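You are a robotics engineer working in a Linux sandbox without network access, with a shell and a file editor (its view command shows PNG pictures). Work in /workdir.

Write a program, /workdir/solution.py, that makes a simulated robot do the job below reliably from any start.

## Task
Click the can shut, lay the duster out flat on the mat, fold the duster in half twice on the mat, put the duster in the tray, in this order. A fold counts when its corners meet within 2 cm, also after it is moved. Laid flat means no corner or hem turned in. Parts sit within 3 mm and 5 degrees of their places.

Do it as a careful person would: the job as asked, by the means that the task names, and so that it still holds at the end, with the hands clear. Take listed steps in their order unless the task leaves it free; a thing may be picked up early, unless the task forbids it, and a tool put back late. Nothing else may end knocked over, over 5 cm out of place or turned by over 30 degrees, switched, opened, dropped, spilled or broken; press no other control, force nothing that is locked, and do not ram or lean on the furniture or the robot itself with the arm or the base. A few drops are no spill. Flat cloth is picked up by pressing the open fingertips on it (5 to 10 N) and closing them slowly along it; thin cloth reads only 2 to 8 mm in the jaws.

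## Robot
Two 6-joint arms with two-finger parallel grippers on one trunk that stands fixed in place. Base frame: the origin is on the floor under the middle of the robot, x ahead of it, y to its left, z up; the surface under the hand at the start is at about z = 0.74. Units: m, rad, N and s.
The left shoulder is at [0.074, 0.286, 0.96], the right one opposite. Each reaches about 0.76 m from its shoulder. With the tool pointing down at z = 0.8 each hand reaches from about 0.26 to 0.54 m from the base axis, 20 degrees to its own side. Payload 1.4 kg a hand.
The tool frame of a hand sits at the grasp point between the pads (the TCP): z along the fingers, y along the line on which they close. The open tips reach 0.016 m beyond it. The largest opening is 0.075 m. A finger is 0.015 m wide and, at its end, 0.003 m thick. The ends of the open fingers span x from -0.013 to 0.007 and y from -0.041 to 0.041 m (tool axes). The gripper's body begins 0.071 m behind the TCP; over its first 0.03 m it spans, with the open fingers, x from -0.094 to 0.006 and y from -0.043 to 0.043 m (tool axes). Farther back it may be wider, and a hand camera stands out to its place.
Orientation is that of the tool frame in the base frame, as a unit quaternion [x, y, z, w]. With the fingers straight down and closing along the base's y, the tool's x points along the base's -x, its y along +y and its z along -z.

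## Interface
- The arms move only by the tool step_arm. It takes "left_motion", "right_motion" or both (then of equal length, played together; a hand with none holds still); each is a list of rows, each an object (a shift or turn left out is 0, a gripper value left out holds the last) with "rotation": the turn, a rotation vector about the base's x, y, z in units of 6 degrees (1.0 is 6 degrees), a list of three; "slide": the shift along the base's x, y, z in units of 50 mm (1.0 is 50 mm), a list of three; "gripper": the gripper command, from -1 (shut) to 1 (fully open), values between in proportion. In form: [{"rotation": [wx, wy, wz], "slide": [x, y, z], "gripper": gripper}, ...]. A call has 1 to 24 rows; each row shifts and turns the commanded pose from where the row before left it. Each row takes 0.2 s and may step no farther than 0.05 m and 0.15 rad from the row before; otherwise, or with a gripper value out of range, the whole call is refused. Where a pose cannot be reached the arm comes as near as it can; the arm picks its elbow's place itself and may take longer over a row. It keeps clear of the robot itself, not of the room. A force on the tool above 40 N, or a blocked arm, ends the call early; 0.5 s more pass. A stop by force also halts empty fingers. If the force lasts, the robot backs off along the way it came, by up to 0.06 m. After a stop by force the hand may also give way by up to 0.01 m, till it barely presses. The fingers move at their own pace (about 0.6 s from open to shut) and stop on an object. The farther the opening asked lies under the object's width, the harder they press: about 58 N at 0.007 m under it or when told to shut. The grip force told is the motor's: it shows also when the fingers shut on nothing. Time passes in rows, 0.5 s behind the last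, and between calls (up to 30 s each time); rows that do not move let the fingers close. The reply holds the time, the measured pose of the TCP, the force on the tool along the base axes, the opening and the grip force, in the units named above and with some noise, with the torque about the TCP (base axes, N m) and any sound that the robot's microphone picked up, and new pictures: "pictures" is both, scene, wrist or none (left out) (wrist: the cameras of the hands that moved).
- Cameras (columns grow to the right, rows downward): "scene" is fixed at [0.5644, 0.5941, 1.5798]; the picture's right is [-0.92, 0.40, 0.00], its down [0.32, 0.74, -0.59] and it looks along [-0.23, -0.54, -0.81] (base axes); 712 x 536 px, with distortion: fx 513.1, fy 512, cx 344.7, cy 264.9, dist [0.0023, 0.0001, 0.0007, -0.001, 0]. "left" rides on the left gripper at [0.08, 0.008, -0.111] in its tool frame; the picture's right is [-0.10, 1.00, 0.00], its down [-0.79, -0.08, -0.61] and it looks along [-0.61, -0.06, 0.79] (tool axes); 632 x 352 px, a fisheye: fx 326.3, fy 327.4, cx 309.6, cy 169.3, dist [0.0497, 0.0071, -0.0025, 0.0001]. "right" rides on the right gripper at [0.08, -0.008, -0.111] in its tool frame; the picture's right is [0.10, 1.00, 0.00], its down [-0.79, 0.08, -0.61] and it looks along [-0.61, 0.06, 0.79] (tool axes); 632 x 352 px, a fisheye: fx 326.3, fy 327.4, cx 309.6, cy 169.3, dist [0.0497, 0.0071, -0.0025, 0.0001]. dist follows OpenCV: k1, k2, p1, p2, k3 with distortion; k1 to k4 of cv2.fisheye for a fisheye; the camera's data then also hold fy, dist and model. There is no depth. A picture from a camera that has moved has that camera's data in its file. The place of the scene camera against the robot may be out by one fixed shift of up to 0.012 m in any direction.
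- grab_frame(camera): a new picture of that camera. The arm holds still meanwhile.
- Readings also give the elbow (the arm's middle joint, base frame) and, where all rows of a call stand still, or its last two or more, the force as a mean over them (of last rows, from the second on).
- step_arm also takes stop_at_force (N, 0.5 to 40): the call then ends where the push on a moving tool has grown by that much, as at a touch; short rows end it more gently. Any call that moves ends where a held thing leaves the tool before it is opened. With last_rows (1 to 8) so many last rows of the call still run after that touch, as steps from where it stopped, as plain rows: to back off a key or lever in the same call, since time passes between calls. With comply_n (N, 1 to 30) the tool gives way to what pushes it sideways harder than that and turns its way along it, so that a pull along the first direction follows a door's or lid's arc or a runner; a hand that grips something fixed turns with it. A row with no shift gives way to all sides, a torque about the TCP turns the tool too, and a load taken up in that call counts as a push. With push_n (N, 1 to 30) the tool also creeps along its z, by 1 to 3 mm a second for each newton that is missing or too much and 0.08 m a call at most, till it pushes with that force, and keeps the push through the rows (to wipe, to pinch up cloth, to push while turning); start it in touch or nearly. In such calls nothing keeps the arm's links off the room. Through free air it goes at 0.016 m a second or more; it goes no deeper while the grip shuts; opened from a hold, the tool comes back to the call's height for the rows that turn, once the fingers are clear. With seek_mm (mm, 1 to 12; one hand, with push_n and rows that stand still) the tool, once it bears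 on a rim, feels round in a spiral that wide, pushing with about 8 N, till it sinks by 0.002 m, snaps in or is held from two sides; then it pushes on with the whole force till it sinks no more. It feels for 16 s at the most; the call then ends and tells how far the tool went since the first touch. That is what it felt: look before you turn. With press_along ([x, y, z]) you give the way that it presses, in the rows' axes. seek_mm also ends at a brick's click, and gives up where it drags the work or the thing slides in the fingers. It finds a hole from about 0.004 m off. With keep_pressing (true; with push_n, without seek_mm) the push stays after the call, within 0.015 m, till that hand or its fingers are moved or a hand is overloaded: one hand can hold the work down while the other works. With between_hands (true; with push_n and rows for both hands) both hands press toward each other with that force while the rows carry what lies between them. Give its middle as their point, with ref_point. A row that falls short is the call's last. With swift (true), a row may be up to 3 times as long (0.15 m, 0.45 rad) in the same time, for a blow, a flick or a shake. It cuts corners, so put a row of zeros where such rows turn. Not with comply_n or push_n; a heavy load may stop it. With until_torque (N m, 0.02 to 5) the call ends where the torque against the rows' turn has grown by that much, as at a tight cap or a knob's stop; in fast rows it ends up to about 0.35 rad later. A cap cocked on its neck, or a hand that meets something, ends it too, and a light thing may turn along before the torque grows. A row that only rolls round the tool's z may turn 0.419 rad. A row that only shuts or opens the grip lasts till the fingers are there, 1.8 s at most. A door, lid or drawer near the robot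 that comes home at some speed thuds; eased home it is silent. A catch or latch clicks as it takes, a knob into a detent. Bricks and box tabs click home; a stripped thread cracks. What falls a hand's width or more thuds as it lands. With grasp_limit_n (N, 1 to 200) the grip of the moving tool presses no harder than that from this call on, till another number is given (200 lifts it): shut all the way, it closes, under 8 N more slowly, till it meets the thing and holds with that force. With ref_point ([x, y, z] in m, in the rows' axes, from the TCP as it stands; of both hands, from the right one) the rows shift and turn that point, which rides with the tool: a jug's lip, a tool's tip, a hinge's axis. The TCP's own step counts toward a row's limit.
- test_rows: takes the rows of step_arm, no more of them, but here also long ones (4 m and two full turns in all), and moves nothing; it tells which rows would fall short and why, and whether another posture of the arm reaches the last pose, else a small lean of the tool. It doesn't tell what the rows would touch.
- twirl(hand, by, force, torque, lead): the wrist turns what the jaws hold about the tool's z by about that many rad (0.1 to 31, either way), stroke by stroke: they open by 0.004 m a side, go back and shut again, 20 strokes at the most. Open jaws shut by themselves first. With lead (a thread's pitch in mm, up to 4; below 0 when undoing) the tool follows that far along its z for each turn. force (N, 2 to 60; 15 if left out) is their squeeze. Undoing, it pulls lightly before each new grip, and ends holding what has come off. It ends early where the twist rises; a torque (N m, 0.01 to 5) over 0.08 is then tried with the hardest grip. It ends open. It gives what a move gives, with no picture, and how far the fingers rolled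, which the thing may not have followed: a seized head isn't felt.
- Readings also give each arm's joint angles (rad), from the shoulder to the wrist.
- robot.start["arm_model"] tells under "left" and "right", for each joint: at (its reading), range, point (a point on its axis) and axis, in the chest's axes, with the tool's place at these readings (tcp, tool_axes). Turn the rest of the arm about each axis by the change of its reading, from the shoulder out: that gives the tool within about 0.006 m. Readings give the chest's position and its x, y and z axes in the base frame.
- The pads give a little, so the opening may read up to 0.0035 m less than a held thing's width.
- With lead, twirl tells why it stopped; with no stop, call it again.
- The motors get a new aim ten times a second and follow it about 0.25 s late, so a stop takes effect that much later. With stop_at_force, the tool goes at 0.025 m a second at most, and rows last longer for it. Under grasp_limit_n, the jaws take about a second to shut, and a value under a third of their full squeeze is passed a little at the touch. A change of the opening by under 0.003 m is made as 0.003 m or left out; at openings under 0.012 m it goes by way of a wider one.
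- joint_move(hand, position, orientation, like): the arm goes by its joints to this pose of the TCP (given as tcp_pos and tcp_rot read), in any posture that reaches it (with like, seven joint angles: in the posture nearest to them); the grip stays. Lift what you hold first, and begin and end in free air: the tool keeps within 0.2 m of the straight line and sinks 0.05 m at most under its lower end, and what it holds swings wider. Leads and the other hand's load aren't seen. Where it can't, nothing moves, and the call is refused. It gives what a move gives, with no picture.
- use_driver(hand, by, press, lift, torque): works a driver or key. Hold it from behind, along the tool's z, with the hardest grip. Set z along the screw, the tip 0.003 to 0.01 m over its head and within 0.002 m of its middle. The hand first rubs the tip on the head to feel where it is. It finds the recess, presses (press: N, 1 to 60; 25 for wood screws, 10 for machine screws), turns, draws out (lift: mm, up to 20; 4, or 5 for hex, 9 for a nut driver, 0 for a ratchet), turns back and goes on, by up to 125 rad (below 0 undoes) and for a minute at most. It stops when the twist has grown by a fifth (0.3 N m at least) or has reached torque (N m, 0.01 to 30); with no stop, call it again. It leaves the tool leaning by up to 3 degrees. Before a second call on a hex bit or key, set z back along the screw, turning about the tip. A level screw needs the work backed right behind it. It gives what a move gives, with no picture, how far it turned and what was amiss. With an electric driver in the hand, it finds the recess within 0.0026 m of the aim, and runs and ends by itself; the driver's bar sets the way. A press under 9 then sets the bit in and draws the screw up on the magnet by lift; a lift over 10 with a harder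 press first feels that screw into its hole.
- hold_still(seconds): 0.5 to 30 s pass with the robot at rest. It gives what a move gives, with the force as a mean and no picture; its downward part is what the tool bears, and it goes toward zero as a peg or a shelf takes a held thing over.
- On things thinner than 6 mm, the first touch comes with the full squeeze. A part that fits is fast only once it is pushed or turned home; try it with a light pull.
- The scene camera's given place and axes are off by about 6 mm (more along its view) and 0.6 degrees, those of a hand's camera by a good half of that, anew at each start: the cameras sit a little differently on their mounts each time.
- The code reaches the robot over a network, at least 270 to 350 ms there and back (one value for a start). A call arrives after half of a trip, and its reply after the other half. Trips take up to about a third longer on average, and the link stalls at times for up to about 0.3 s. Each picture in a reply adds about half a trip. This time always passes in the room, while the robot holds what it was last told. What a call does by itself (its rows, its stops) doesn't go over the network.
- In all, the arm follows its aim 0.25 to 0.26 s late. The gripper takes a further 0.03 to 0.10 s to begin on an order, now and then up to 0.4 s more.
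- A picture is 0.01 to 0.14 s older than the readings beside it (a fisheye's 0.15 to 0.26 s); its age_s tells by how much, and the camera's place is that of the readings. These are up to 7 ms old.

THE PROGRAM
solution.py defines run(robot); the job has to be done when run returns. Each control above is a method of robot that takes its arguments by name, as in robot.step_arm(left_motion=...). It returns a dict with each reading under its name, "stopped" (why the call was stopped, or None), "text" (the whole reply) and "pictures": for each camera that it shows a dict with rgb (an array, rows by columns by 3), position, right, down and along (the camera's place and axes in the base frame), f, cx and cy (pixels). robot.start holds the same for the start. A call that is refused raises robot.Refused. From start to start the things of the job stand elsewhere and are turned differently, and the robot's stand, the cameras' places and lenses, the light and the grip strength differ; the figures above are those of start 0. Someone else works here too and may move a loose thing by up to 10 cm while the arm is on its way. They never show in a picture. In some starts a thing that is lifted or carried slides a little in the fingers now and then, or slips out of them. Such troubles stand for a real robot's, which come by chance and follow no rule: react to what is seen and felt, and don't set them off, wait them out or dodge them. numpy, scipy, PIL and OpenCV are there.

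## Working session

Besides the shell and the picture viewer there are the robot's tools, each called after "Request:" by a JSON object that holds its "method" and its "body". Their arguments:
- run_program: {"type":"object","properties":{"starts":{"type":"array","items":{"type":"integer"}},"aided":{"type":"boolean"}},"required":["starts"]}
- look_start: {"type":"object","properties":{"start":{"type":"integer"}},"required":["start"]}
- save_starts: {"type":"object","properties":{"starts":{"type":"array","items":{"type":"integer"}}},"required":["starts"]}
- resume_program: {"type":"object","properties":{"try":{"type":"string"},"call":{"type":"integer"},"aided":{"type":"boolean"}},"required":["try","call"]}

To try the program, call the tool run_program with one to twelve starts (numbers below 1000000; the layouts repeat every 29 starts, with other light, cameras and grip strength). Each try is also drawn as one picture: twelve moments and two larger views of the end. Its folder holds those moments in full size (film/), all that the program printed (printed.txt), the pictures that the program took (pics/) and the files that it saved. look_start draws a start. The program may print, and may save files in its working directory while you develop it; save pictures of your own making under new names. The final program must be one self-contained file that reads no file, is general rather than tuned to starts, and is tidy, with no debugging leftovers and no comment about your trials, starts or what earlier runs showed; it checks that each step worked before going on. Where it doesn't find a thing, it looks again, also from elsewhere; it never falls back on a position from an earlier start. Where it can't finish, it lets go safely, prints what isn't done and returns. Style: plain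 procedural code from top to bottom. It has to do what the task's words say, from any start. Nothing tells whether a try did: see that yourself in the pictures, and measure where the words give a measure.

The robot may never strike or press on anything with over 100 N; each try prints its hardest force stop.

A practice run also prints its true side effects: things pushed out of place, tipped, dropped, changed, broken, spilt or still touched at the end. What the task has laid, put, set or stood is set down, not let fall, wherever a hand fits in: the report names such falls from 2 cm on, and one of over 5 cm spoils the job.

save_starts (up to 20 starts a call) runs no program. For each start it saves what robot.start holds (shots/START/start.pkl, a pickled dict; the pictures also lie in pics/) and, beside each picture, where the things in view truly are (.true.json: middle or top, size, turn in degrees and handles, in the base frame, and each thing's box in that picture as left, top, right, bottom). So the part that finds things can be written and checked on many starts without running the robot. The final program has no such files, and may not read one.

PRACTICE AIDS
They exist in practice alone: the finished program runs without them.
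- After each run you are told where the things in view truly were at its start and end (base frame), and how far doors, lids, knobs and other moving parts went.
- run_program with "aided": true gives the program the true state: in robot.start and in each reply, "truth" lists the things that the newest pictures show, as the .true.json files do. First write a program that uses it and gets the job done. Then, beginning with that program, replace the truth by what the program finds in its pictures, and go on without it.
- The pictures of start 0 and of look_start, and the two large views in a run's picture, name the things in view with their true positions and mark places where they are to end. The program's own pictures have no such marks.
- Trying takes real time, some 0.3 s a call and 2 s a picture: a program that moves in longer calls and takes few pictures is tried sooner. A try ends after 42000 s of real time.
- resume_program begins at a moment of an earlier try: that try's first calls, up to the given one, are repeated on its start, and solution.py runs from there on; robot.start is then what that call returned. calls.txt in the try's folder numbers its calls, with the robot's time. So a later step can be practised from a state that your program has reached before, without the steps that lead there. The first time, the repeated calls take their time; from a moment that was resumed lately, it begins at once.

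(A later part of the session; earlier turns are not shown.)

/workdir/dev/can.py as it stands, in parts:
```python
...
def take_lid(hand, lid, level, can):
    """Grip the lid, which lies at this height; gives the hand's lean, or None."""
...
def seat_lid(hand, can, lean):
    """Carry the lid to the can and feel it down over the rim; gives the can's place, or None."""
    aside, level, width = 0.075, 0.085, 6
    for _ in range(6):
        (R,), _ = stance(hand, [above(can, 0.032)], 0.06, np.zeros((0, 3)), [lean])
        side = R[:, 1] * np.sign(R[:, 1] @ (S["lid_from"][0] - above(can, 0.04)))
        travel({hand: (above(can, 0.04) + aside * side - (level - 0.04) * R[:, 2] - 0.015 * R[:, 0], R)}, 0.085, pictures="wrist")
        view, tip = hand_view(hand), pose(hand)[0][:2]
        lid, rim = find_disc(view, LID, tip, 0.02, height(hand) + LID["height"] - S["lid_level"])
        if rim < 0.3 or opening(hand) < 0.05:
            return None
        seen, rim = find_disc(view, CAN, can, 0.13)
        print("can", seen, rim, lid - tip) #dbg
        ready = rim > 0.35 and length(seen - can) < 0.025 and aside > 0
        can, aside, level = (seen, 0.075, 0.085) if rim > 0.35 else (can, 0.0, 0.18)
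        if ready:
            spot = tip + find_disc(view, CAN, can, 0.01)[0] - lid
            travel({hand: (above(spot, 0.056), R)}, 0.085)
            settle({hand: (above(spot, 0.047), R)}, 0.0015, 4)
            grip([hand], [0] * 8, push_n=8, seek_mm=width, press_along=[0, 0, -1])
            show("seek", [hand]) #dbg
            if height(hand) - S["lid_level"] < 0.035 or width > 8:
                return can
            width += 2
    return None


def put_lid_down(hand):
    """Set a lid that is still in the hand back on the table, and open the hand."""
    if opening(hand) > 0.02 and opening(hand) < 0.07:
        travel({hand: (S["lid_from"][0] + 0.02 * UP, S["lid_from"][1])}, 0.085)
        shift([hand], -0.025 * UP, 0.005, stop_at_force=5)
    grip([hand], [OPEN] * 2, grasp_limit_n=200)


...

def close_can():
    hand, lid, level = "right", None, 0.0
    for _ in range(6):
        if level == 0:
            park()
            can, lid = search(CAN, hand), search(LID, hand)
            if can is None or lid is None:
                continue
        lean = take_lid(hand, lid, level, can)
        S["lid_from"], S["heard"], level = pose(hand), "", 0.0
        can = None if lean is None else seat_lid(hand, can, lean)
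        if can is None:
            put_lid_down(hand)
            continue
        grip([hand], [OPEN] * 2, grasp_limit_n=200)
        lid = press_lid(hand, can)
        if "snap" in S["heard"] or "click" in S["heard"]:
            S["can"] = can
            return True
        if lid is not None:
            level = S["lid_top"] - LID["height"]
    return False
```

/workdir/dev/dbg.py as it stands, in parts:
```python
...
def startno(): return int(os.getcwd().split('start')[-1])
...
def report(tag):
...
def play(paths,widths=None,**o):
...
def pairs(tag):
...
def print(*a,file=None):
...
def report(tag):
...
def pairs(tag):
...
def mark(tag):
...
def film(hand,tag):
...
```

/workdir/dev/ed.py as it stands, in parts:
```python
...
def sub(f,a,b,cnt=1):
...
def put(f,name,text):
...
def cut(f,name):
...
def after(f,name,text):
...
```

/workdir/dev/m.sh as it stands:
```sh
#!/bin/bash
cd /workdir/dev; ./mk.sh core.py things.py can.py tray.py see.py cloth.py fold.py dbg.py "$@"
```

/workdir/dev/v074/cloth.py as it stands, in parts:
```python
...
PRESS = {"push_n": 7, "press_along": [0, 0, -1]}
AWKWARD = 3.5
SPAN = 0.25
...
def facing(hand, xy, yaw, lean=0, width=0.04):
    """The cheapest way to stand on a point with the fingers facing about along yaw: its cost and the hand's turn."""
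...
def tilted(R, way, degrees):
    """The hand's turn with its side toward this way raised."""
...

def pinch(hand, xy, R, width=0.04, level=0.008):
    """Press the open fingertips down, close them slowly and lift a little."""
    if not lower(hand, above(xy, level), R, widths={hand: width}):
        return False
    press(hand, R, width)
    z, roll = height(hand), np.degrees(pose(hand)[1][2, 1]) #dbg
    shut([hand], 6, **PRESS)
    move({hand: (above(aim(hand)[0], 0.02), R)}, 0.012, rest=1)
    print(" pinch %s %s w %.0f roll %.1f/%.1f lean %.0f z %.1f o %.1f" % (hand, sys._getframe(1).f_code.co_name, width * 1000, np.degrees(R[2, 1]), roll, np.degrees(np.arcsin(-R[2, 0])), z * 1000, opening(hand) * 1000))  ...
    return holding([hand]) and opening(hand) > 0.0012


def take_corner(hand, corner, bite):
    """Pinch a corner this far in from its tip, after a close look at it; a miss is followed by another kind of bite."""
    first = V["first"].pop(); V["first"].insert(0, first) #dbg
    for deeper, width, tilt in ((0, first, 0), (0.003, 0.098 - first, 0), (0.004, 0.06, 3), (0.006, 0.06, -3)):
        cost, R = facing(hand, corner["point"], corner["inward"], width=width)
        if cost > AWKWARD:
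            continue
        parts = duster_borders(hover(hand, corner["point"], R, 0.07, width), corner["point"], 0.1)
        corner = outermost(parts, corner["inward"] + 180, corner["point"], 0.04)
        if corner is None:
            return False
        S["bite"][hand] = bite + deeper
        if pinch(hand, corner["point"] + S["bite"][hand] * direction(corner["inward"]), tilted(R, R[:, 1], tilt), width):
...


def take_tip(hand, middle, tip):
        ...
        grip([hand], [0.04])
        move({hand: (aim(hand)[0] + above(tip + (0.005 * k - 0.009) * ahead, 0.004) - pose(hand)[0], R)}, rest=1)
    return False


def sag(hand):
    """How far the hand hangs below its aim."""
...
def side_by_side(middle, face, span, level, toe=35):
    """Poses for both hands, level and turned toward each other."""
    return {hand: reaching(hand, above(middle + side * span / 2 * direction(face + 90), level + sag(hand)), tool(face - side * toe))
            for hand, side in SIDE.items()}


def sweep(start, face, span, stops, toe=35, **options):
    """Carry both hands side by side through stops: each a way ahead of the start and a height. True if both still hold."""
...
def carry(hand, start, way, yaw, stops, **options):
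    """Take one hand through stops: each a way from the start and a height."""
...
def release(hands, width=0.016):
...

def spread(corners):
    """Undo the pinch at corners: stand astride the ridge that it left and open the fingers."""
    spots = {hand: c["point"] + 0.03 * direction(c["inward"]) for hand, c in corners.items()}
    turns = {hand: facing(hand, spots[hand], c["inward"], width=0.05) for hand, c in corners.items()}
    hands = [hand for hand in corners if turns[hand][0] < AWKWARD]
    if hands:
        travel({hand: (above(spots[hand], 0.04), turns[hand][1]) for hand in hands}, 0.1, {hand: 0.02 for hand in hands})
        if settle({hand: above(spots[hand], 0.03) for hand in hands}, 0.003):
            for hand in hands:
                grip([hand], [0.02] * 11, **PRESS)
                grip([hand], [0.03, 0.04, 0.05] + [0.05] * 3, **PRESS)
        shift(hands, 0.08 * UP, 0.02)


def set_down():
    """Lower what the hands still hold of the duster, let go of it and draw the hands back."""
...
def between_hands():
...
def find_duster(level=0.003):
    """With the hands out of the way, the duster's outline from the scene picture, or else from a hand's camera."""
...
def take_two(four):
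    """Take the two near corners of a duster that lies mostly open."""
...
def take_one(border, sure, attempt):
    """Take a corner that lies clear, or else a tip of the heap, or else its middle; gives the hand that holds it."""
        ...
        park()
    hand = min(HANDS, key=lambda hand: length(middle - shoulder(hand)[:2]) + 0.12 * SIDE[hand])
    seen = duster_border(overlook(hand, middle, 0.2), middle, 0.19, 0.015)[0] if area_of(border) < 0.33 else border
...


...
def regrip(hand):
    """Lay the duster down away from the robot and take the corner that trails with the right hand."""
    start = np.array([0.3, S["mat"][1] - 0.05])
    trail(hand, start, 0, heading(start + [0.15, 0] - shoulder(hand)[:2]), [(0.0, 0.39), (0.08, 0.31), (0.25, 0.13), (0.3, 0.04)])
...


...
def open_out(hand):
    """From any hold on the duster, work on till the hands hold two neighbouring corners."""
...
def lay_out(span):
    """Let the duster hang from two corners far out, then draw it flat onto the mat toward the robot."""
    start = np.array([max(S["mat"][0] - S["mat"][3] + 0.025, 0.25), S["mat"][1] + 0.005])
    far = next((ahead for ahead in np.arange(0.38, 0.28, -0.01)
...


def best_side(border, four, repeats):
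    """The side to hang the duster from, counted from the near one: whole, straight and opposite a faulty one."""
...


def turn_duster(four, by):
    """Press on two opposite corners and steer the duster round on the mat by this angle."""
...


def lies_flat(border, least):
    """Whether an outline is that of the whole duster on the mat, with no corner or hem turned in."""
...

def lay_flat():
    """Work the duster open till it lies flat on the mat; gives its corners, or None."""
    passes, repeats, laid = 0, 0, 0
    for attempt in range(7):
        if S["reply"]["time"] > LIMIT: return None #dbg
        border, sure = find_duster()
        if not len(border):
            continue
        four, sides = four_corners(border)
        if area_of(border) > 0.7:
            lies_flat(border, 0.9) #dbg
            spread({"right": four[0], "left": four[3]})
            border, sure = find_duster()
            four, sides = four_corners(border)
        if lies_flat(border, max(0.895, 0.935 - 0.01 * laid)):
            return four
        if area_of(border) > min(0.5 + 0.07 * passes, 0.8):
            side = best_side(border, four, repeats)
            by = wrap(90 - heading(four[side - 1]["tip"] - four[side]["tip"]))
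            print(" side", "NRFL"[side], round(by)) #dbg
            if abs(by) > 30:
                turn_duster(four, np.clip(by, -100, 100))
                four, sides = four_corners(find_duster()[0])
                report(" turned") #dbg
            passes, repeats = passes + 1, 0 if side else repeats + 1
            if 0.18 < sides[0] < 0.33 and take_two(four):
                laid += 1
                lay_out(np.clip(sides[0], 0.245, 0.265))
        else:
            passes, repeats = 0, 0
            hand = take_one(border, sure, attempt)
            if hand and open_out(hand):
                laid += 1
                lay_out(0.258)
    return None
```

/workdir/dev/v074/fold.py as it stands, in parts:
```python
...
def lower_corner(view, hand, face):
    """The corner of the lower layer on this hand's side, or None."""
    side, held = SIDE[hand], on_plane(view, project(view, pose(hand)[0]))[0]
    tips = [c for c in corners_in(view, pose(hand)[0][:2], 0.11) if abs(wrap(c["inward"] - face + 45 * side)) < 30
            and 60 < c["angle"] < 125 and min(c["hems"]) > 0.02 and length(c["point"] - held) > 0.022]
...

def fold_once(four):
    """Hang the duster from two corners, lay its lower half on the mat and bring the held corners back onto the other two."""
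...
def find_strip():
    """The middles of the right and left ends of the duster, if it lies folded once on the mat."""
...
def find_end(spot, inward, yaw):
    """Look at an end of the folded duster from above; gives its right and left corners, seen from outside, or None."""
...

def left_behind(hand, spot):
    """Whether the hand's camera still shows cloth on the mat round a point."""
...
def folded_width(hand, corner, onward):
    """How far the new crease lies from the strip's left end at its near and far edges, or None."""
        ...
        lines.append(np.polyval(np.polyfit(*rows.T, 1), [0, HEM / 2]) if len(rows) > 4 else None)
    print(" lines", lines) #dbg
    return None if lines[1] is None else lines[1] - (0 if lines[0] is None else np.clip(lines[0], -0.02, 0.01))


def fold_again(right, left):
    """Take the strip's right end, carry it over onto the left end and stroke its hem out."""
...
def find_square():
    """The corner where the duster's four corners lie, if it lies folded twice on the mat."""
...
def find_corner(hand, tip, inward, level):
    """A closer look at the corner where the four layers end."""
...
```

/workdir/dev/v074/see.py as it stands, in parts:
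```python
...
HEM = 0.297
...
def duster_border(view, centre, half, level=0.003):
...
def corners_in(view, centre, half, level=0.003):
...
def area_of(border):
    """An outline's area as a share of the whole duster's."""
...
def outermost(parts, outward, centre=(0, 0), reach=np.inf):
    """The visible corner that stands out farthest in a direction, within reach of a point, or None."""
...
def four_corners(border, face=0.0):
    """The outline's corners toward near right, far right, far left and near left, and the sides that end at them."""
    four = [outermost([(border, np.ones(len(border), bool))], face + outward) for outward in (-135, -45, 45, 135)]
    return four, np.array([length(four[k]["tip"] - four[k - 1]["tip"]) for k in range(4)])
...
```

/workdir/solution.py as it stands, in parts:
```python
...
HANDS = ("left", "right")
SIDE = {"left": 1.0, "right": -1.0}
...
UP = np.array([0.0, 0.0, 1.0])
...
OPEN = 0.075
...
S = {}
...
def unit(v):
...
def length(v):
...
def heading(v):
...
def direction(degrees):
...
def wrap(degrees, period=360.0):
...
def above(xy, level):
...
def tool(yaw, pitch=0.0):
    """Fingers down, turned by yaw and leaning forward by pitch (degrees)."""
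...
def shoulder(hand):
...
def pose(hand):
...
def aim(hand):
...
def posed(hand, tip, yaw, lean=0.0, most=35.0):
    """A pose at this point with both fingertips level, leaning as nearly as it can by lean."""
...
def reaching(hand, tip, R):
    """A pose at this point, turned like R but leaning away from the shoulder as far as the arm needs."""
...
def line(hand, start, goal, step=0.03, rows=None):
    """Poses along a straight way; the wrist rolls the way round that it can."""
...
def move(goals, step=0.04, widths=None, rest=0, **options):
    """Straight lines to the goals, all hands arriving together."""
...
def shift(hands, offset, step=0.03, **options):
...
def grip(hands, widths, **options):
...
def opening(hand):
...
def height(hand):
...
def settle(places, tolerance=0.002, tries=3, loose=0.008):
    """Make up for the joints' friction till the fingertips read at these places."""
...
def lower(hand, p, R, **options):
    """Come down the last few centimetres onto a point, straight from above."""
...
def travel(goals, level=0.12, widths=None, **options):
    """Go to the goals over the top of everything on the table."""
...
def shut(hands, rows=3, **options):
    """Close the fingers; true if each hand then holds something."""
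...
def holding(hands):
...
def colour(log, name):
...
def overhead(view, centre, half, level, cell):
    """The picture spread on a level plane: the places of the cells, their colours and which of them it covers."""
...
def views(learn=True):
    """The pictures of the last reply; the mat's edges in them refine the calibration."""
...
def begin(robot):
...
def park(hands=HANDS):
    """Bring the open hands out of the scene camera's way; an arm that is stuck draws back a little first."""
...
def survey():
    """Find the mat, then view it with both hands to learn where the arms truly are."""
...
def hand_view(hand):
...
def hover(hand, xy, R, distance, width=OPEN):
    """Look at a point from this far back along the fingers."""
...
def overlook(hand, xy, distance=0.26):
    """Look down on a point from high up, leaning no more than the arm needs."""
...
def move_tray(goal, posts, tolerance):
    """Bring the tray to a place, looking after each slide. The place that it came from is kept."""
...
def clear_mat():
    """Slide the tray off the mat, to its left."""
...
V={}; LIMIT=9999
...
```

View /workdir/tmp/a.png

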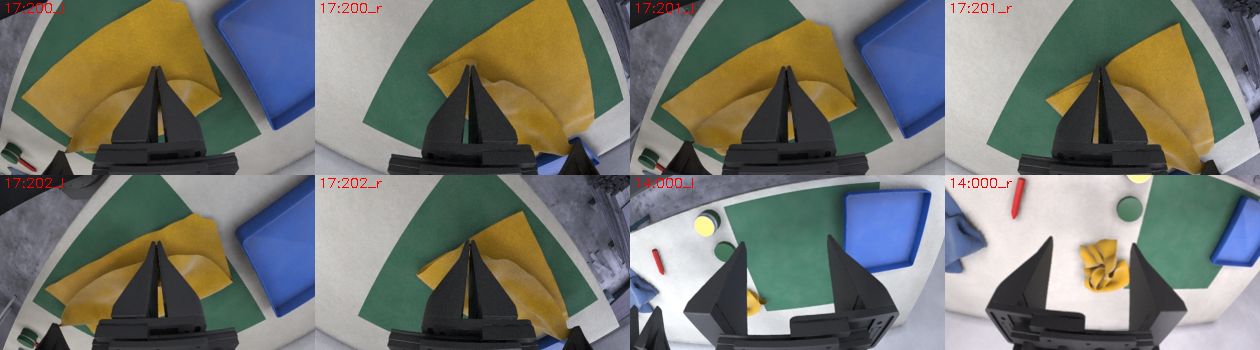

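```bash
cd /workdir/dev; python3 - <<'E'
exec(open('ed.py').read())
f='cloth.py'
cut(f,'press'); cut(f,'sag')
s=open(f).read().replace(' + sag(hand)',''); open(f,'w').write(s)
put(f,'pinch','''
def pinch(hand, xy, R, width=0.04, level=0.008):
    """Press the open fingertips down, close them slowly and lift a little."""
    if not lower(hand, above(xy, level), R, widths={hand: width}):
        return False
    grip([hand], [width] * 6, **PRESS)
    z, roll = height(hand), np.degrees(pose(hand)[1][2, 1]); off = (pose(hand)[0][:2] - xy) @ R[:2, :2] * 1000 #dbg
    shut([hand], 6, **PRESS)
    move({hand: (above(aim(hand)[0], 0.02), R)}, 0.012, rest=1)
    print(" pinch %s %s w %.0f roll %.1f/%.1f lean %.0f off %.0f %.0f z %.1f up %.0f o %.1f" % (hand, sys._getframe(1).f_code.co_name, width * 1000, np.degrees(R[2, 1]), roll, np.degrees(np.arcsin(-R[2, 0])), *off, z * 1000, height(hand) * 1000, opening(hand) * 1000)) #dbg
    return holding([hand]) and opening(hand) > 0.0012
''')
sub(f,'''    first = V["first"].pop(); V["first"].insert(0, first) #dbg
    for deeper, width, tilt in ((0, first, 0), (0.003, 0.098 - first, 0), (0.004, 0.06, 3), (0.006, 0.06, -3)):''','''    for deeper, width, tilt in ((0, 0.058, 0), (0.003, 0.045, 0), (0.004, 0.06, 2), (0.006, 0.06, -2)):''')
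sub(f,'''        move({hand: (aim(hand)[0] + above(tip + (0.005 * k - 0.009) * ahead, 0.004) - pose(hand)[0], R)}, rest=1)''','''        settle({hand: (above(tip + (0.005 * k - 0.009) * ahead, 0.004), R)}, 0, 1)''')
put(f,'pat','''
def stand(goals, width):
    """Bring the hands just over these poses, ready to press down."""
    travel({hand: (p + 0.035 * UP, R) for hand, (p, R) in goals.items()}, 0.08, {hand: width for hand in goals})
    return settle({hand: (p + 0.025 * UP, R) for hand, (p, R) in goals.items()}, 0.004, loose=0.012)


def pat(hand, spot, yaw):
    """Press a place that stands up flat with the shut fingers."""
    if stand({hand: posed(hand, above(spot, 0.015), yaw)}, 0):
        grip([hand], [0] * 14, **FIRM)
    shift([hand], 0.08 * UP, 0.02)
''')
put(f,'spread','''
def spread(corners):
    """Undo the pinch at corners: stand astride the ridge that it left and open the fingers."""
    spots = {hand: c["point"] + 0.03 * direction(c["inward"]) for hand, c in corners.items()}
    turns = {hand: facing(hand, spots[hand], c["inward"], width=0.05) for hand, c in corners.items()}
    goals = {hand: (above(spots[hand], 0.003), R) for hand, (cost, R) in turns.items() if cost < AWKWARD}
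    if goals:
        if stand(goals, 0.02):
            grip(goals, [0.02] * 11, **PRESS)
            grip(goals, [0.03, 0.04] + [0.05] * 4, **PRESS)
        shift(goals, 0.08 * UP, 0.02)
''')
sub(f,'''AWKWARD = 3.5''','''FIRM = dict(PRESS, push_n=12)
AWKWARD = 3.5''')
sub(f,'''length(middle - shoulder(hand)[:2]) + 0.12 * SIDE[hand])''','''length(middle - shoulder(hand)[:2]) + (0.12, 0.12, -0.02)[attempt % 3] * SIDE[hand])''')
sub(f,'''start = np.array([0.3, S["mat"][1] - 0.05])''','''start = np.array([0.3, min(S["mat"][1] - 0.05, 0.11)])''')
put(f,'best_side','''
def best_side(four, sides, repeats):
    """The side to hang the duster from, counted from the near one: it has true corners, and the duster is short across it."""
    faults = [abs(sides[k] - HEM + 0.007) + 0.5 * (sides[k - 1] + sides[k - 3])
              + sum(0.0003 * min(abs(c["angle"] - 90), 40) for c in (four[k - 1], four[k])) for k in range(4)]
    print(" faults", (np.array(faults) - 0.29) * 1000) #dbg
    return int(np.argmin(np.add(faults, [0.03 * repeats - 0.025, 0.008, 1, 0])))
''')
put(f,'turn_duster','''
def steer(four, by):
    """Press on two opposite corners and steer the duster to the mat's middle, turning it by this angle."""
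    right, left = (four[k + (by < -20)]["point"] for k in (0, 2))
    middle, goal = (right + left) / 2, np.array([max(S["mat"][0] - 0.02, 0.402), S["mat"][1]])
    radius, paths = length(left - right) / 2 - 0.045, {hand: [] for hand in HANDS}
    for t in np.linspace(0, 1, 17):
        for hand, side in SIDE.items():
            spot = middle + t * (goal - middle) + side * radius * direction(heading(left - right) + t * by)
            paths[hand].append(reaching(hand, above(spot, 0.0), tool((t - 0.5) * by - 15 * side)))
    going = stand({hand: paths[hand][0] for hand in HANDS}, 0) and grip(HANDS, [0] * 12, **PRESS)
    for k in range(1, 17, 4):
        going = going and play({hand: [(np.r_[p[:2], aim(hand)[0][2]], R) for p, R in paths[hand][k:k + 4]] for hand in HANDS}, **PRESS)
    shift(HANDS, 0.08 * UP, 0.02)
''')
sub(f,'max(S["mat"][0] - S["mat"][3] + 0.025, 0.25), S["mat"][1] + 0.005','max(S["mat"][0] - S["mat"][3] + 0.025, 0.266), S["mat"][1] + 0.005')
put(f,'lay_flat','''
def lay_flat():
    """Work the duster open till it lies flat on the mat within both hands' reach; gives its corners, or None."""
    passes, repeats, laid, pinched = 0, 0, 0, False
    for attempt in range(12):
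        if S["reply"]["time"] > LIMIT: return None #dbg
        border, sure = find_duster()
        if pinched and area_of(border) > 0.8:
            lies_flat(border, 0.9) #dbg
            four, _ = four_corners(border)
            spread({"right": four[0], "left": four[3]})
            border, sure = find_duster()
        if not len(border):
            continue
        (four, sides), pinched = four_corners(border), False
        flat = lies_flat(border, max(0.895, 0.935 - 0.01 * laid))
        if area_of(border) > min(0.42 + 0.1 * passes, 0.8) and sides.max() > 0.25:
            side = 0 if flat else best_side(four, sides, repeats)
            by = wrap(90 - heading(four[side - 1]["tip"] - four[side]["tip"]))
            print(" side", "NRFL"[side], round(by)) #dbg
            if abs(by) > 30 or min(four[0]["point"][0], four[3]["point"][0]) < 0.232:
                steer(four, np.clip(by, -100, 100))
                four, sides = four_corners(find_duster()[0])
                report(" turned") #dbg
            elif flat:
                return four
            passes, repeats = passes + 1, 0 if side else repeats + 1
            if not flat and 0.18 < sides[0] < 0.33 and take_two(four):
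                laid, pinched = laid + 1, True
                lay_out(np.clip(sides[0], 0.245, 0.265))
        else:
            passes, repeats = 0, 0
            hand = take_one(border, sure, attempt)
            if hand and open_out(hand):
                laid, pinched = laid + 1, True
                lay_out(0.258)
    return None
''')
sub('see.py','''    four = [outermost(''','''    if not len(border):
        return None, np.zeros(4)
    four = [outermost(''')

f='fold.py'
sub(f,'corners_in(view, pose(hand)[0][:2], 0.11)','corners_in(view, pose(hand)[0][:2], 0.14)')
put(f,'fold_once','''
def lay_half(start):
    """Let the duster hang free and lay its lower half on the mat; gives the lower corners, or None."""
    sweep(start, 0, SPAN, [(-0.035, V["hang"])])
    sweep(start, 0, SPAN, V["path"] + [(0.215, 0.09), (0.14, 0.075)])
    tips = {}
    for ahead in (0.08, 0.05, 0.02):
        if not sweep(start, 0, SPAN, [(ahead, 0.04)], pictures="wrist"):
            break
        for hand, view in views().items():
            tip = lower_corner(view, hand, 0)
            if tip is not None:
                tips[hand] = tip
        if len(tips) == 2:
            return tips
    return None


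def fold_once(four):
    """Hang the duster from two corners, lay its lower half on the mat and bring the held corners back onto the other two."""
    if not take_two(four):
        return False
    start = np.array([max(0.305, S["mat"][0] - S["mat"][3] + 0.035), S["mat"][1]])
    for _ in range(4):
        if not sweep(between_hands(), 0, SPAN, [(0.06, 0.15), (0.08, V["hang"])]):
            return False
        tips = lay_half(start)
        if tips:
            across, aside = tips["left"] - tips["right"], (tips["left"] + tips["right"])[1] / 2 - S["mat"][1]
            print(" half x %.3f aside %.0f across %.0f turn %.0f" % ((tips["left"] + tips["right"])[0] / 2, aside * 1000, length(across) * 1000, heading(across) - 90)) #dbg
            if length(across) > HEM - 0.014 and abs(aside) + 0.25 * abs(across[0]) < 0.028:
                break
            start[1] = np.clip(start[1] - 0.7 * aside, S["mat"][1] - 0.03, S["mat"][1] + 0.03)
    else:
        return False
    face = heading(across) - 90
    inward = {hand: face - 45 * side for hand, side in SIDE.items()}
    spots = {hand: tips[hand] + (S["bite"][hand] + 0.001) * direction(inward[hand]) for hand in HANDS}
    middle = (spots["left"] + spots["right"]) / 2
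    sweep(middle, face, SPAN, [(0.012, 0.03), (0.002, 0.014)])
    settle({hand: (above(spots[hand], 0.008), aim(hand)[1]) for hand in HANDS}, 0.003, 2)
    print(" placed", [np.round((pose(hand)[0] - above(spots[hand], 0)) * 1000) for hand in HANDS], S["bite"]) #dbg
    release(HANDS)
    pairs("released") #dbg
    spread({hand: {"point": tips[hand], "inward": inward[hand]} for hand in HANDS})
    return True
''')
put(f,'scoop','''
def scoop(hand, spot, inward, yaw, layers, width):
    """One finger pins the layers down; the other slides along the mat and pushes their edges up into a ridge against it."""
    way = direction(inward)
    pin = spot + (width - 0.006) * way
    upright = posed(hand, above(pin - width / 2 * way, 0), yaw, most=40)[1]

    def straddling(gap):
        return above(pin - gap / 2 * way, 0.011), tilted(upright, way, np.degrees(layers * LAYER / max(gap + 0.003, 0.025)) + 1.1)

    p, R = straddling(width)
    travel({hand: (p + np.r_[-0.006 * way, 0.035], R)}, 0.06, {hand: width})
    if not (lower(hand, p, R) and grip([hand], [width] * 7, **FIRM)):
        return False
    film(hand, "r%.1f" % np.degrees(pose(hand)[1][2, 1])); trace = [] #dbg
    for gap in np.linspace(width, 0, 6)[1:]:
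        trace.append("%.1f/%.0f/%.0f/%.2f" % (np.degrees(pose(hand)[1][2, 1] - R[2, 1]), (p - pose(hand)[0])[:2] @ way * 1000, S["reply"][hand + "_wrist_force"][2], S["reply"][hand + "_moment"][0])) #dbg
        p, R = straddling(max(gap, 0.006))
        goal = aim(hand)[0] + (p - pose(hand)[0]) * [1, 1, 0], R @ pose(hand)[1].T @ aim(hand)[1]
        play({hand: line(hand, aim(hand), goal, rows=2)}, {hand: [gap + width / 10, gap]}, **FIRM)
    shut([hand], 1)
    print(" scoop", *trace, "o %.1f" % (opening(hand) * 1000)); film(hand, "o%.1f" % (opening(hand) * 1000)) #dbg
    return holding([hand])


def stroke_out(hand, way, distance):
    """Open the fingers and brush the ridge that they held out flat."""
    grip([hand], [0.02, 0.03, 0.03, 0.03])
    shift([hand], np.r_[distance * way, 0.0], 0.01)
    shift([hand], 0.05 * UP)


def lift_clear(hand, way, yaw, corner):
    """Lift what was scooped up off a corner's place; if a layer stays lying there, lay the rest back."""
    start = pose(hand)[0][:2]
    carry(hand, start, way, yaw, [(0.025, 0.03), (0.06, 0.055)], pictures="wrist")
    _, log, seen = overhead(hand_view(hand), corner, 0.008, 0.002, 0.002)
    print(" behind %.2f seen %.2f" % (colour(log, "yellow").mean(), seen.mean())); film(hand, "lift"); pairs("lifted") #dbg
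    if holding([hand]) and (colour(log, "yellow") & seen).mean() < 0.4:
        return True
    carry(hand, start, way, yaw, [(0.025, 0.03), (0.0, 0.014)])
    stroke_out(hand, -way, 0.03)
    return False
''')
cut(f,'left_behind')
put(f,'fold_again','''
def fold_again(right, left, attempt):
    """Take the strip's right end, carry it over till the new crease lies in the middle and stroke its hem out."""
    hand, face = "left", heading(left - right)
    (d, c), (b, a) = find_end(left, face + 180, face - 90), find_end(right, face, face - 90)
    inward, onward = heading(a - b) - 90, heading(d - c) - 90
    if not scoop(hand, a + (0.42, 0.3, 0.5)[attempt] * (b - a), inward, inward - 90, 2, (V["wide"], 0.062, 0.046)[attempt]):
        return False
    start = pose(hand)[0][:2]
    end = d + (start - a) @ unit(b - a) * unit(c - d)
    way, far = unit(end - start), length(end - start)
    if not lift_clear(hand, way, inward - 90, a + 0.025 * direction(inward - 45)):
        return False
    carry(hand, start, way, onward - 90, [(0.11, 0.07), (far - 0.1, 0.055)])
    short = 0.068
    for _ in range(5):
        shift([hand], above(end - short * way, 0.02) - pose(hand)[0], 0.012, rest=2, pictures="wrist")
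        crease = folded_width(hand, d, onward)
        spare = 0.0 if crease is None else crease @ [0.8, 0.2] - HEM / 2 + 0.002
        short = (end - pose(hand)[0][:2]) @ way
        print(" crease", crease, "spare %.1f short %.1f z %.1f" % (spare * 1000, short * 1000, height(hand) * 1000)) #dbg
        if spare < 0.0015 or short < 0.01:
            break
        short = max(0.005, short - 1.7 * spare)
    film(hand, "coming"); pairs("coming") #dbg
    settle({hand: (above(end - short * way, 0.014), aim(hand)[1])}, 0.003, 2)
    stroke_out(hand, way, short + 0.02)
    pairs("open") #dbg
    pat(hand, d + 0.014 * direction(onward - 135), onward - 135)
    return True
''')
sub(f,'''    print(" lines", lines) #dbg
''','')
put(f,'stow','''
def stow(four, attempt):
    """Scoop up the folded duster by its open left side, let it hang and draw it into the tray."""
    hand, along = "left", (V["along"], 0.045, 0.06)[attempt]
    tips = np.array([c["tip"] for c in four])
    face = heading(tips[1] + tips[2] - tips[0] - tips[3])
    spot, inward = tips[3] + along * direction(face), face - 90
    border, sure = duster_border(hover(hand, spot, posed(hand, above(spot, 0.1), face)[1], 0.12, 0.07), spot, 0.1, 0.006)
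    edge = (border - spot)[sure & (np.abs((border - spot) @ direction(face)) < 0.015)] @ direction(inward)
    spot = spot + np.clip(edge.min() if len(edge) else 0.0, -0.015, 0.015) * direction(inward)
    hanging = heading([HEM / 2 - along, 0.015 - HEM / 4]) / 2 + heading([HEM / 4 - along, -HEM / 4]) / 2 #dbg
    hanging = heading([HEM / 4 - along, -HEM / 4])
    if not scoop(hand, spot, inward, face, 4, (V["swide"], 0.066, 0.05)[attempt]):
        return False
    start, way = pose(hand)[0][:2], direction(face + hanging)
    if not lift_clear(hand, way, face, tips[3] + 0.015 * direction(face - 45)):
        return False
    carry(hand, start, way, face, [(0.08, 0.12), (0.1, 0.2)])
    pairs("hanging") #dbg
    middle, face = S["tray"][0], wrap(S["tray"][1], 90)
    end, way = middle + (along - HEM / 4) * direction(face) + 0.03 * direction(face + 90), direction(face + hanging)
    carry(hand, end, way, face, [(0.12, 0.2)])
    if not holding([hand]):
        return False
    carry(hand, end, way, face, [(0.12, 0.16), (0.1, 0.115), (0.04, 0.06), (0.0, 0.022)])
    film(hand, "down"); pairs("down") #dbg
    stroke_out(hand, direction(face + 90), 0.035)
    pairs("open") #dbg
    tip = find_corner(hand, middle + HEM / 8 ** 0.5 * direction(face + 135), face - 45, 0.012)
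    pat(hand, tip + 0.014 * direction(face - 45), face - 45)
    return True


def lies_in_tray():
    """Whether the duster lies in the tray as a small square."""
    set_down()
    middle, turn = S["tray"]
    border, _ = duster_border(overlook("left", middle, 0.2), middle, 0.19, 0.01)
    _, sides = four_corners(border, turn)
    print("tray? %.3f" % area_of(border), sides, len(border) and (border.min(0) + border.max(0)) / 2 - middle); pairs("stowed") #dbg
    return 0.21 < area_of(border) < 0.3 and np.abs(sides - HEM / 2).max() < 0.025
''')
sub(f,'''    hanging = heading([HEM / 2 - along, 0.015 - HEM / 4]) / 2 + heading([HEM / 4 - along, -HEM / 4]) / 2 #dbg
''','')
sub(f,'''folding


''','''folding

LAYER = 0.00095


''')
sub('can.py','for _ in range(6):\n        if level == 0','for _ in range(9):\n        if level == 0')
sub('can.py','if opening(hand) > 0.02 and opening(hand) < 0.07:','if 0.045 < opening(hand) < 0.07:')
after('can.py','close_can','''
def slide_can():
    """Slide the shut can a little to the right if it stands too close to the mat for the duster."""
    hand = "right"
    for _ in range(3):
        goal = np.array([S["can"][0], S["mat"][1] - S["mat"][4] - 0.048])
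        if S["can"][1] < goal[1] + 0.01:
            break
        if take_lid(hand, S["can"], 0.031, goal) is not None:
            place = above(goal, height(hand)), pose(hand)[1]
            shift([hand], place[0] - pose(hand)[0], 0.008)
            settle({hand: place}, 0.004, 1)
            S["can"] = pose(hand)[0][:2]
        grip([hand], [OPEN] * 2, grasp_limit_n=200)
        shift([hand], 0.05 * UP, 0.02)
''')
open('main.py','w').write('''

# ---------------------------------------------------------------- the job

def fold_and_stow():
    """One go at the duster, from however it lies; gives the number of its steps that are then done."""
    four = lay_flat()
    mark("flat %s" % bool(four)) #dbg
    if four is None:
        return 0
    if not fold_once(four):
        return 1
    for attempt in range(3):
        ends = find_strip()
        mark("once") #dbg
        if ends is None or fold_again(*ends, attempt):
            break
    for attempt in range(3):
        four = find_square()
        mark("twice") #dbg
        if four is None:
            return 1
        if stow(four, attempt):
            return 3 if lies_in_tray() else 1
    return 2


def do_job():
    """Gives the number of steps done."""
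    if not (survey() and close_can()):
        return 0
    mark("can") #dbg
    done = 0
    for _ in range(ROUNDS):
        slide_can()
        park()
        clear_mat()
        mark("tray") #dbg
        if "tray" in S:
            done = fold_and_stow()
        set_down()
        if done == 3:
            break
    if "tray_home" in S and done == 3:
        move_tray(lambda tray: S["tray_home"], np.zeros((0, 3)), 0.015)
        pairs("home") #dbg
    return 1 + done


def run(robot):
    steps = ["click the can shut", "lay the duster out flat", "fold the duster in half twice", "put the duster in the tray"]
    begin(robot)
    setup() #dbg
    done = do_job()
    print("Not done: " + ", ".join(steps[done:]) + "." if steps[done:] else "The job is done.")
''')
open('e41.py','w').write('''V={}; LIMIT=600; ROUNDS=1
def setup():
    n=[0,1,3,5,8,9,11,14,16,17,21,28].index(startno())
    V.update(hang=0.345, path=([(-0.035,0.26),(0.045,0.19)],[(-0.03,0.3),(0.0,0.25),(0.06,0.185)])[n%2], wide=(0.05,0.056)[n//2%2], swide=0.056, along=(0.03,0.06)[n%2]); print(V)
''')
E
sed -i 's/fold.py dbg.py/fold.py main.py dbg.py/' m.sh; ./m.sh e41.py; cd ..; python3 -m pyflakes solution.py 2>/dev/null | grep -v redefinition | head; grep -n 'sag(\|press(\|turn_duster\|settle(' solution.py | cut -c1-120 | wc -l
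```

```text
dups ['play', 'report', 'pairs']
13
```

```bash
cd /workdir/dev; python3 - <<'E'
exec(open('ed.py').read())
sub('fold.py','[(0.12, 0.2)]','[(0.095, 0.2)]'); sub('fold.py','[(0.12, 0.16), (0.1, 0.115), (0.04, 0.06), (0.0, 0.022)]','[(0.095, 0.16), (0.08, 0.115), (0.035, 0.06), (0.0, 0.022)]')
E
./m.sh e41.py; cat > und.py <<'E'
import ast,builtins,sys
src=open('/workdir/solution.py').read(); t=ast.parse(src)
G=set(dir(builtins))
for n in t.body:
    if isinstance(n,ast.FunctionDef): G.add(n.name)
    else:
        for m in ast.walk(n):
            if isinstance(m,ast.Name) and isinstance(m.ctx,ast.Store): G.add(m.id)
            if isinstance(m,ast.alias): G.add((m.asname or m.name).split('.')[0])
used=set(m.id for m in ast.walk(t) if isinstance(m,ast.Name) and isinstance(m.ctx,ast.Load))
for n in t.body:
    if isinstance(n,ast.FunctionDef):
        L={m.id for m in ast.walk(n) if isinstance(m,ast.Name) and isinstance(m.ctx,ast.Store)}|{m.arg for m in ast.walk(n) if isinstance(m,ast.arg)}|{m.name for m in ast.walk(n) if isinstance(m,ast.FunctionDef)}
        U={m.id for m in ast.walk(n) if isinstance(m,ast.Name) and isinstance(m.ctx,ast.Load)}
        if U-L-G: print('undefined',n.name,U-L-G)
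        if len(sys.argv)>1:
            if n.name not in used: print('unused',n.name)
            if L-U-{'_',n.name}: print('unused in',n.name,L-U-{'_',n.name})
E
python3 und.py; echo 'python3 und.py' >> m.sh
```

```text
dups ['play', 'report', 'pairs']
```

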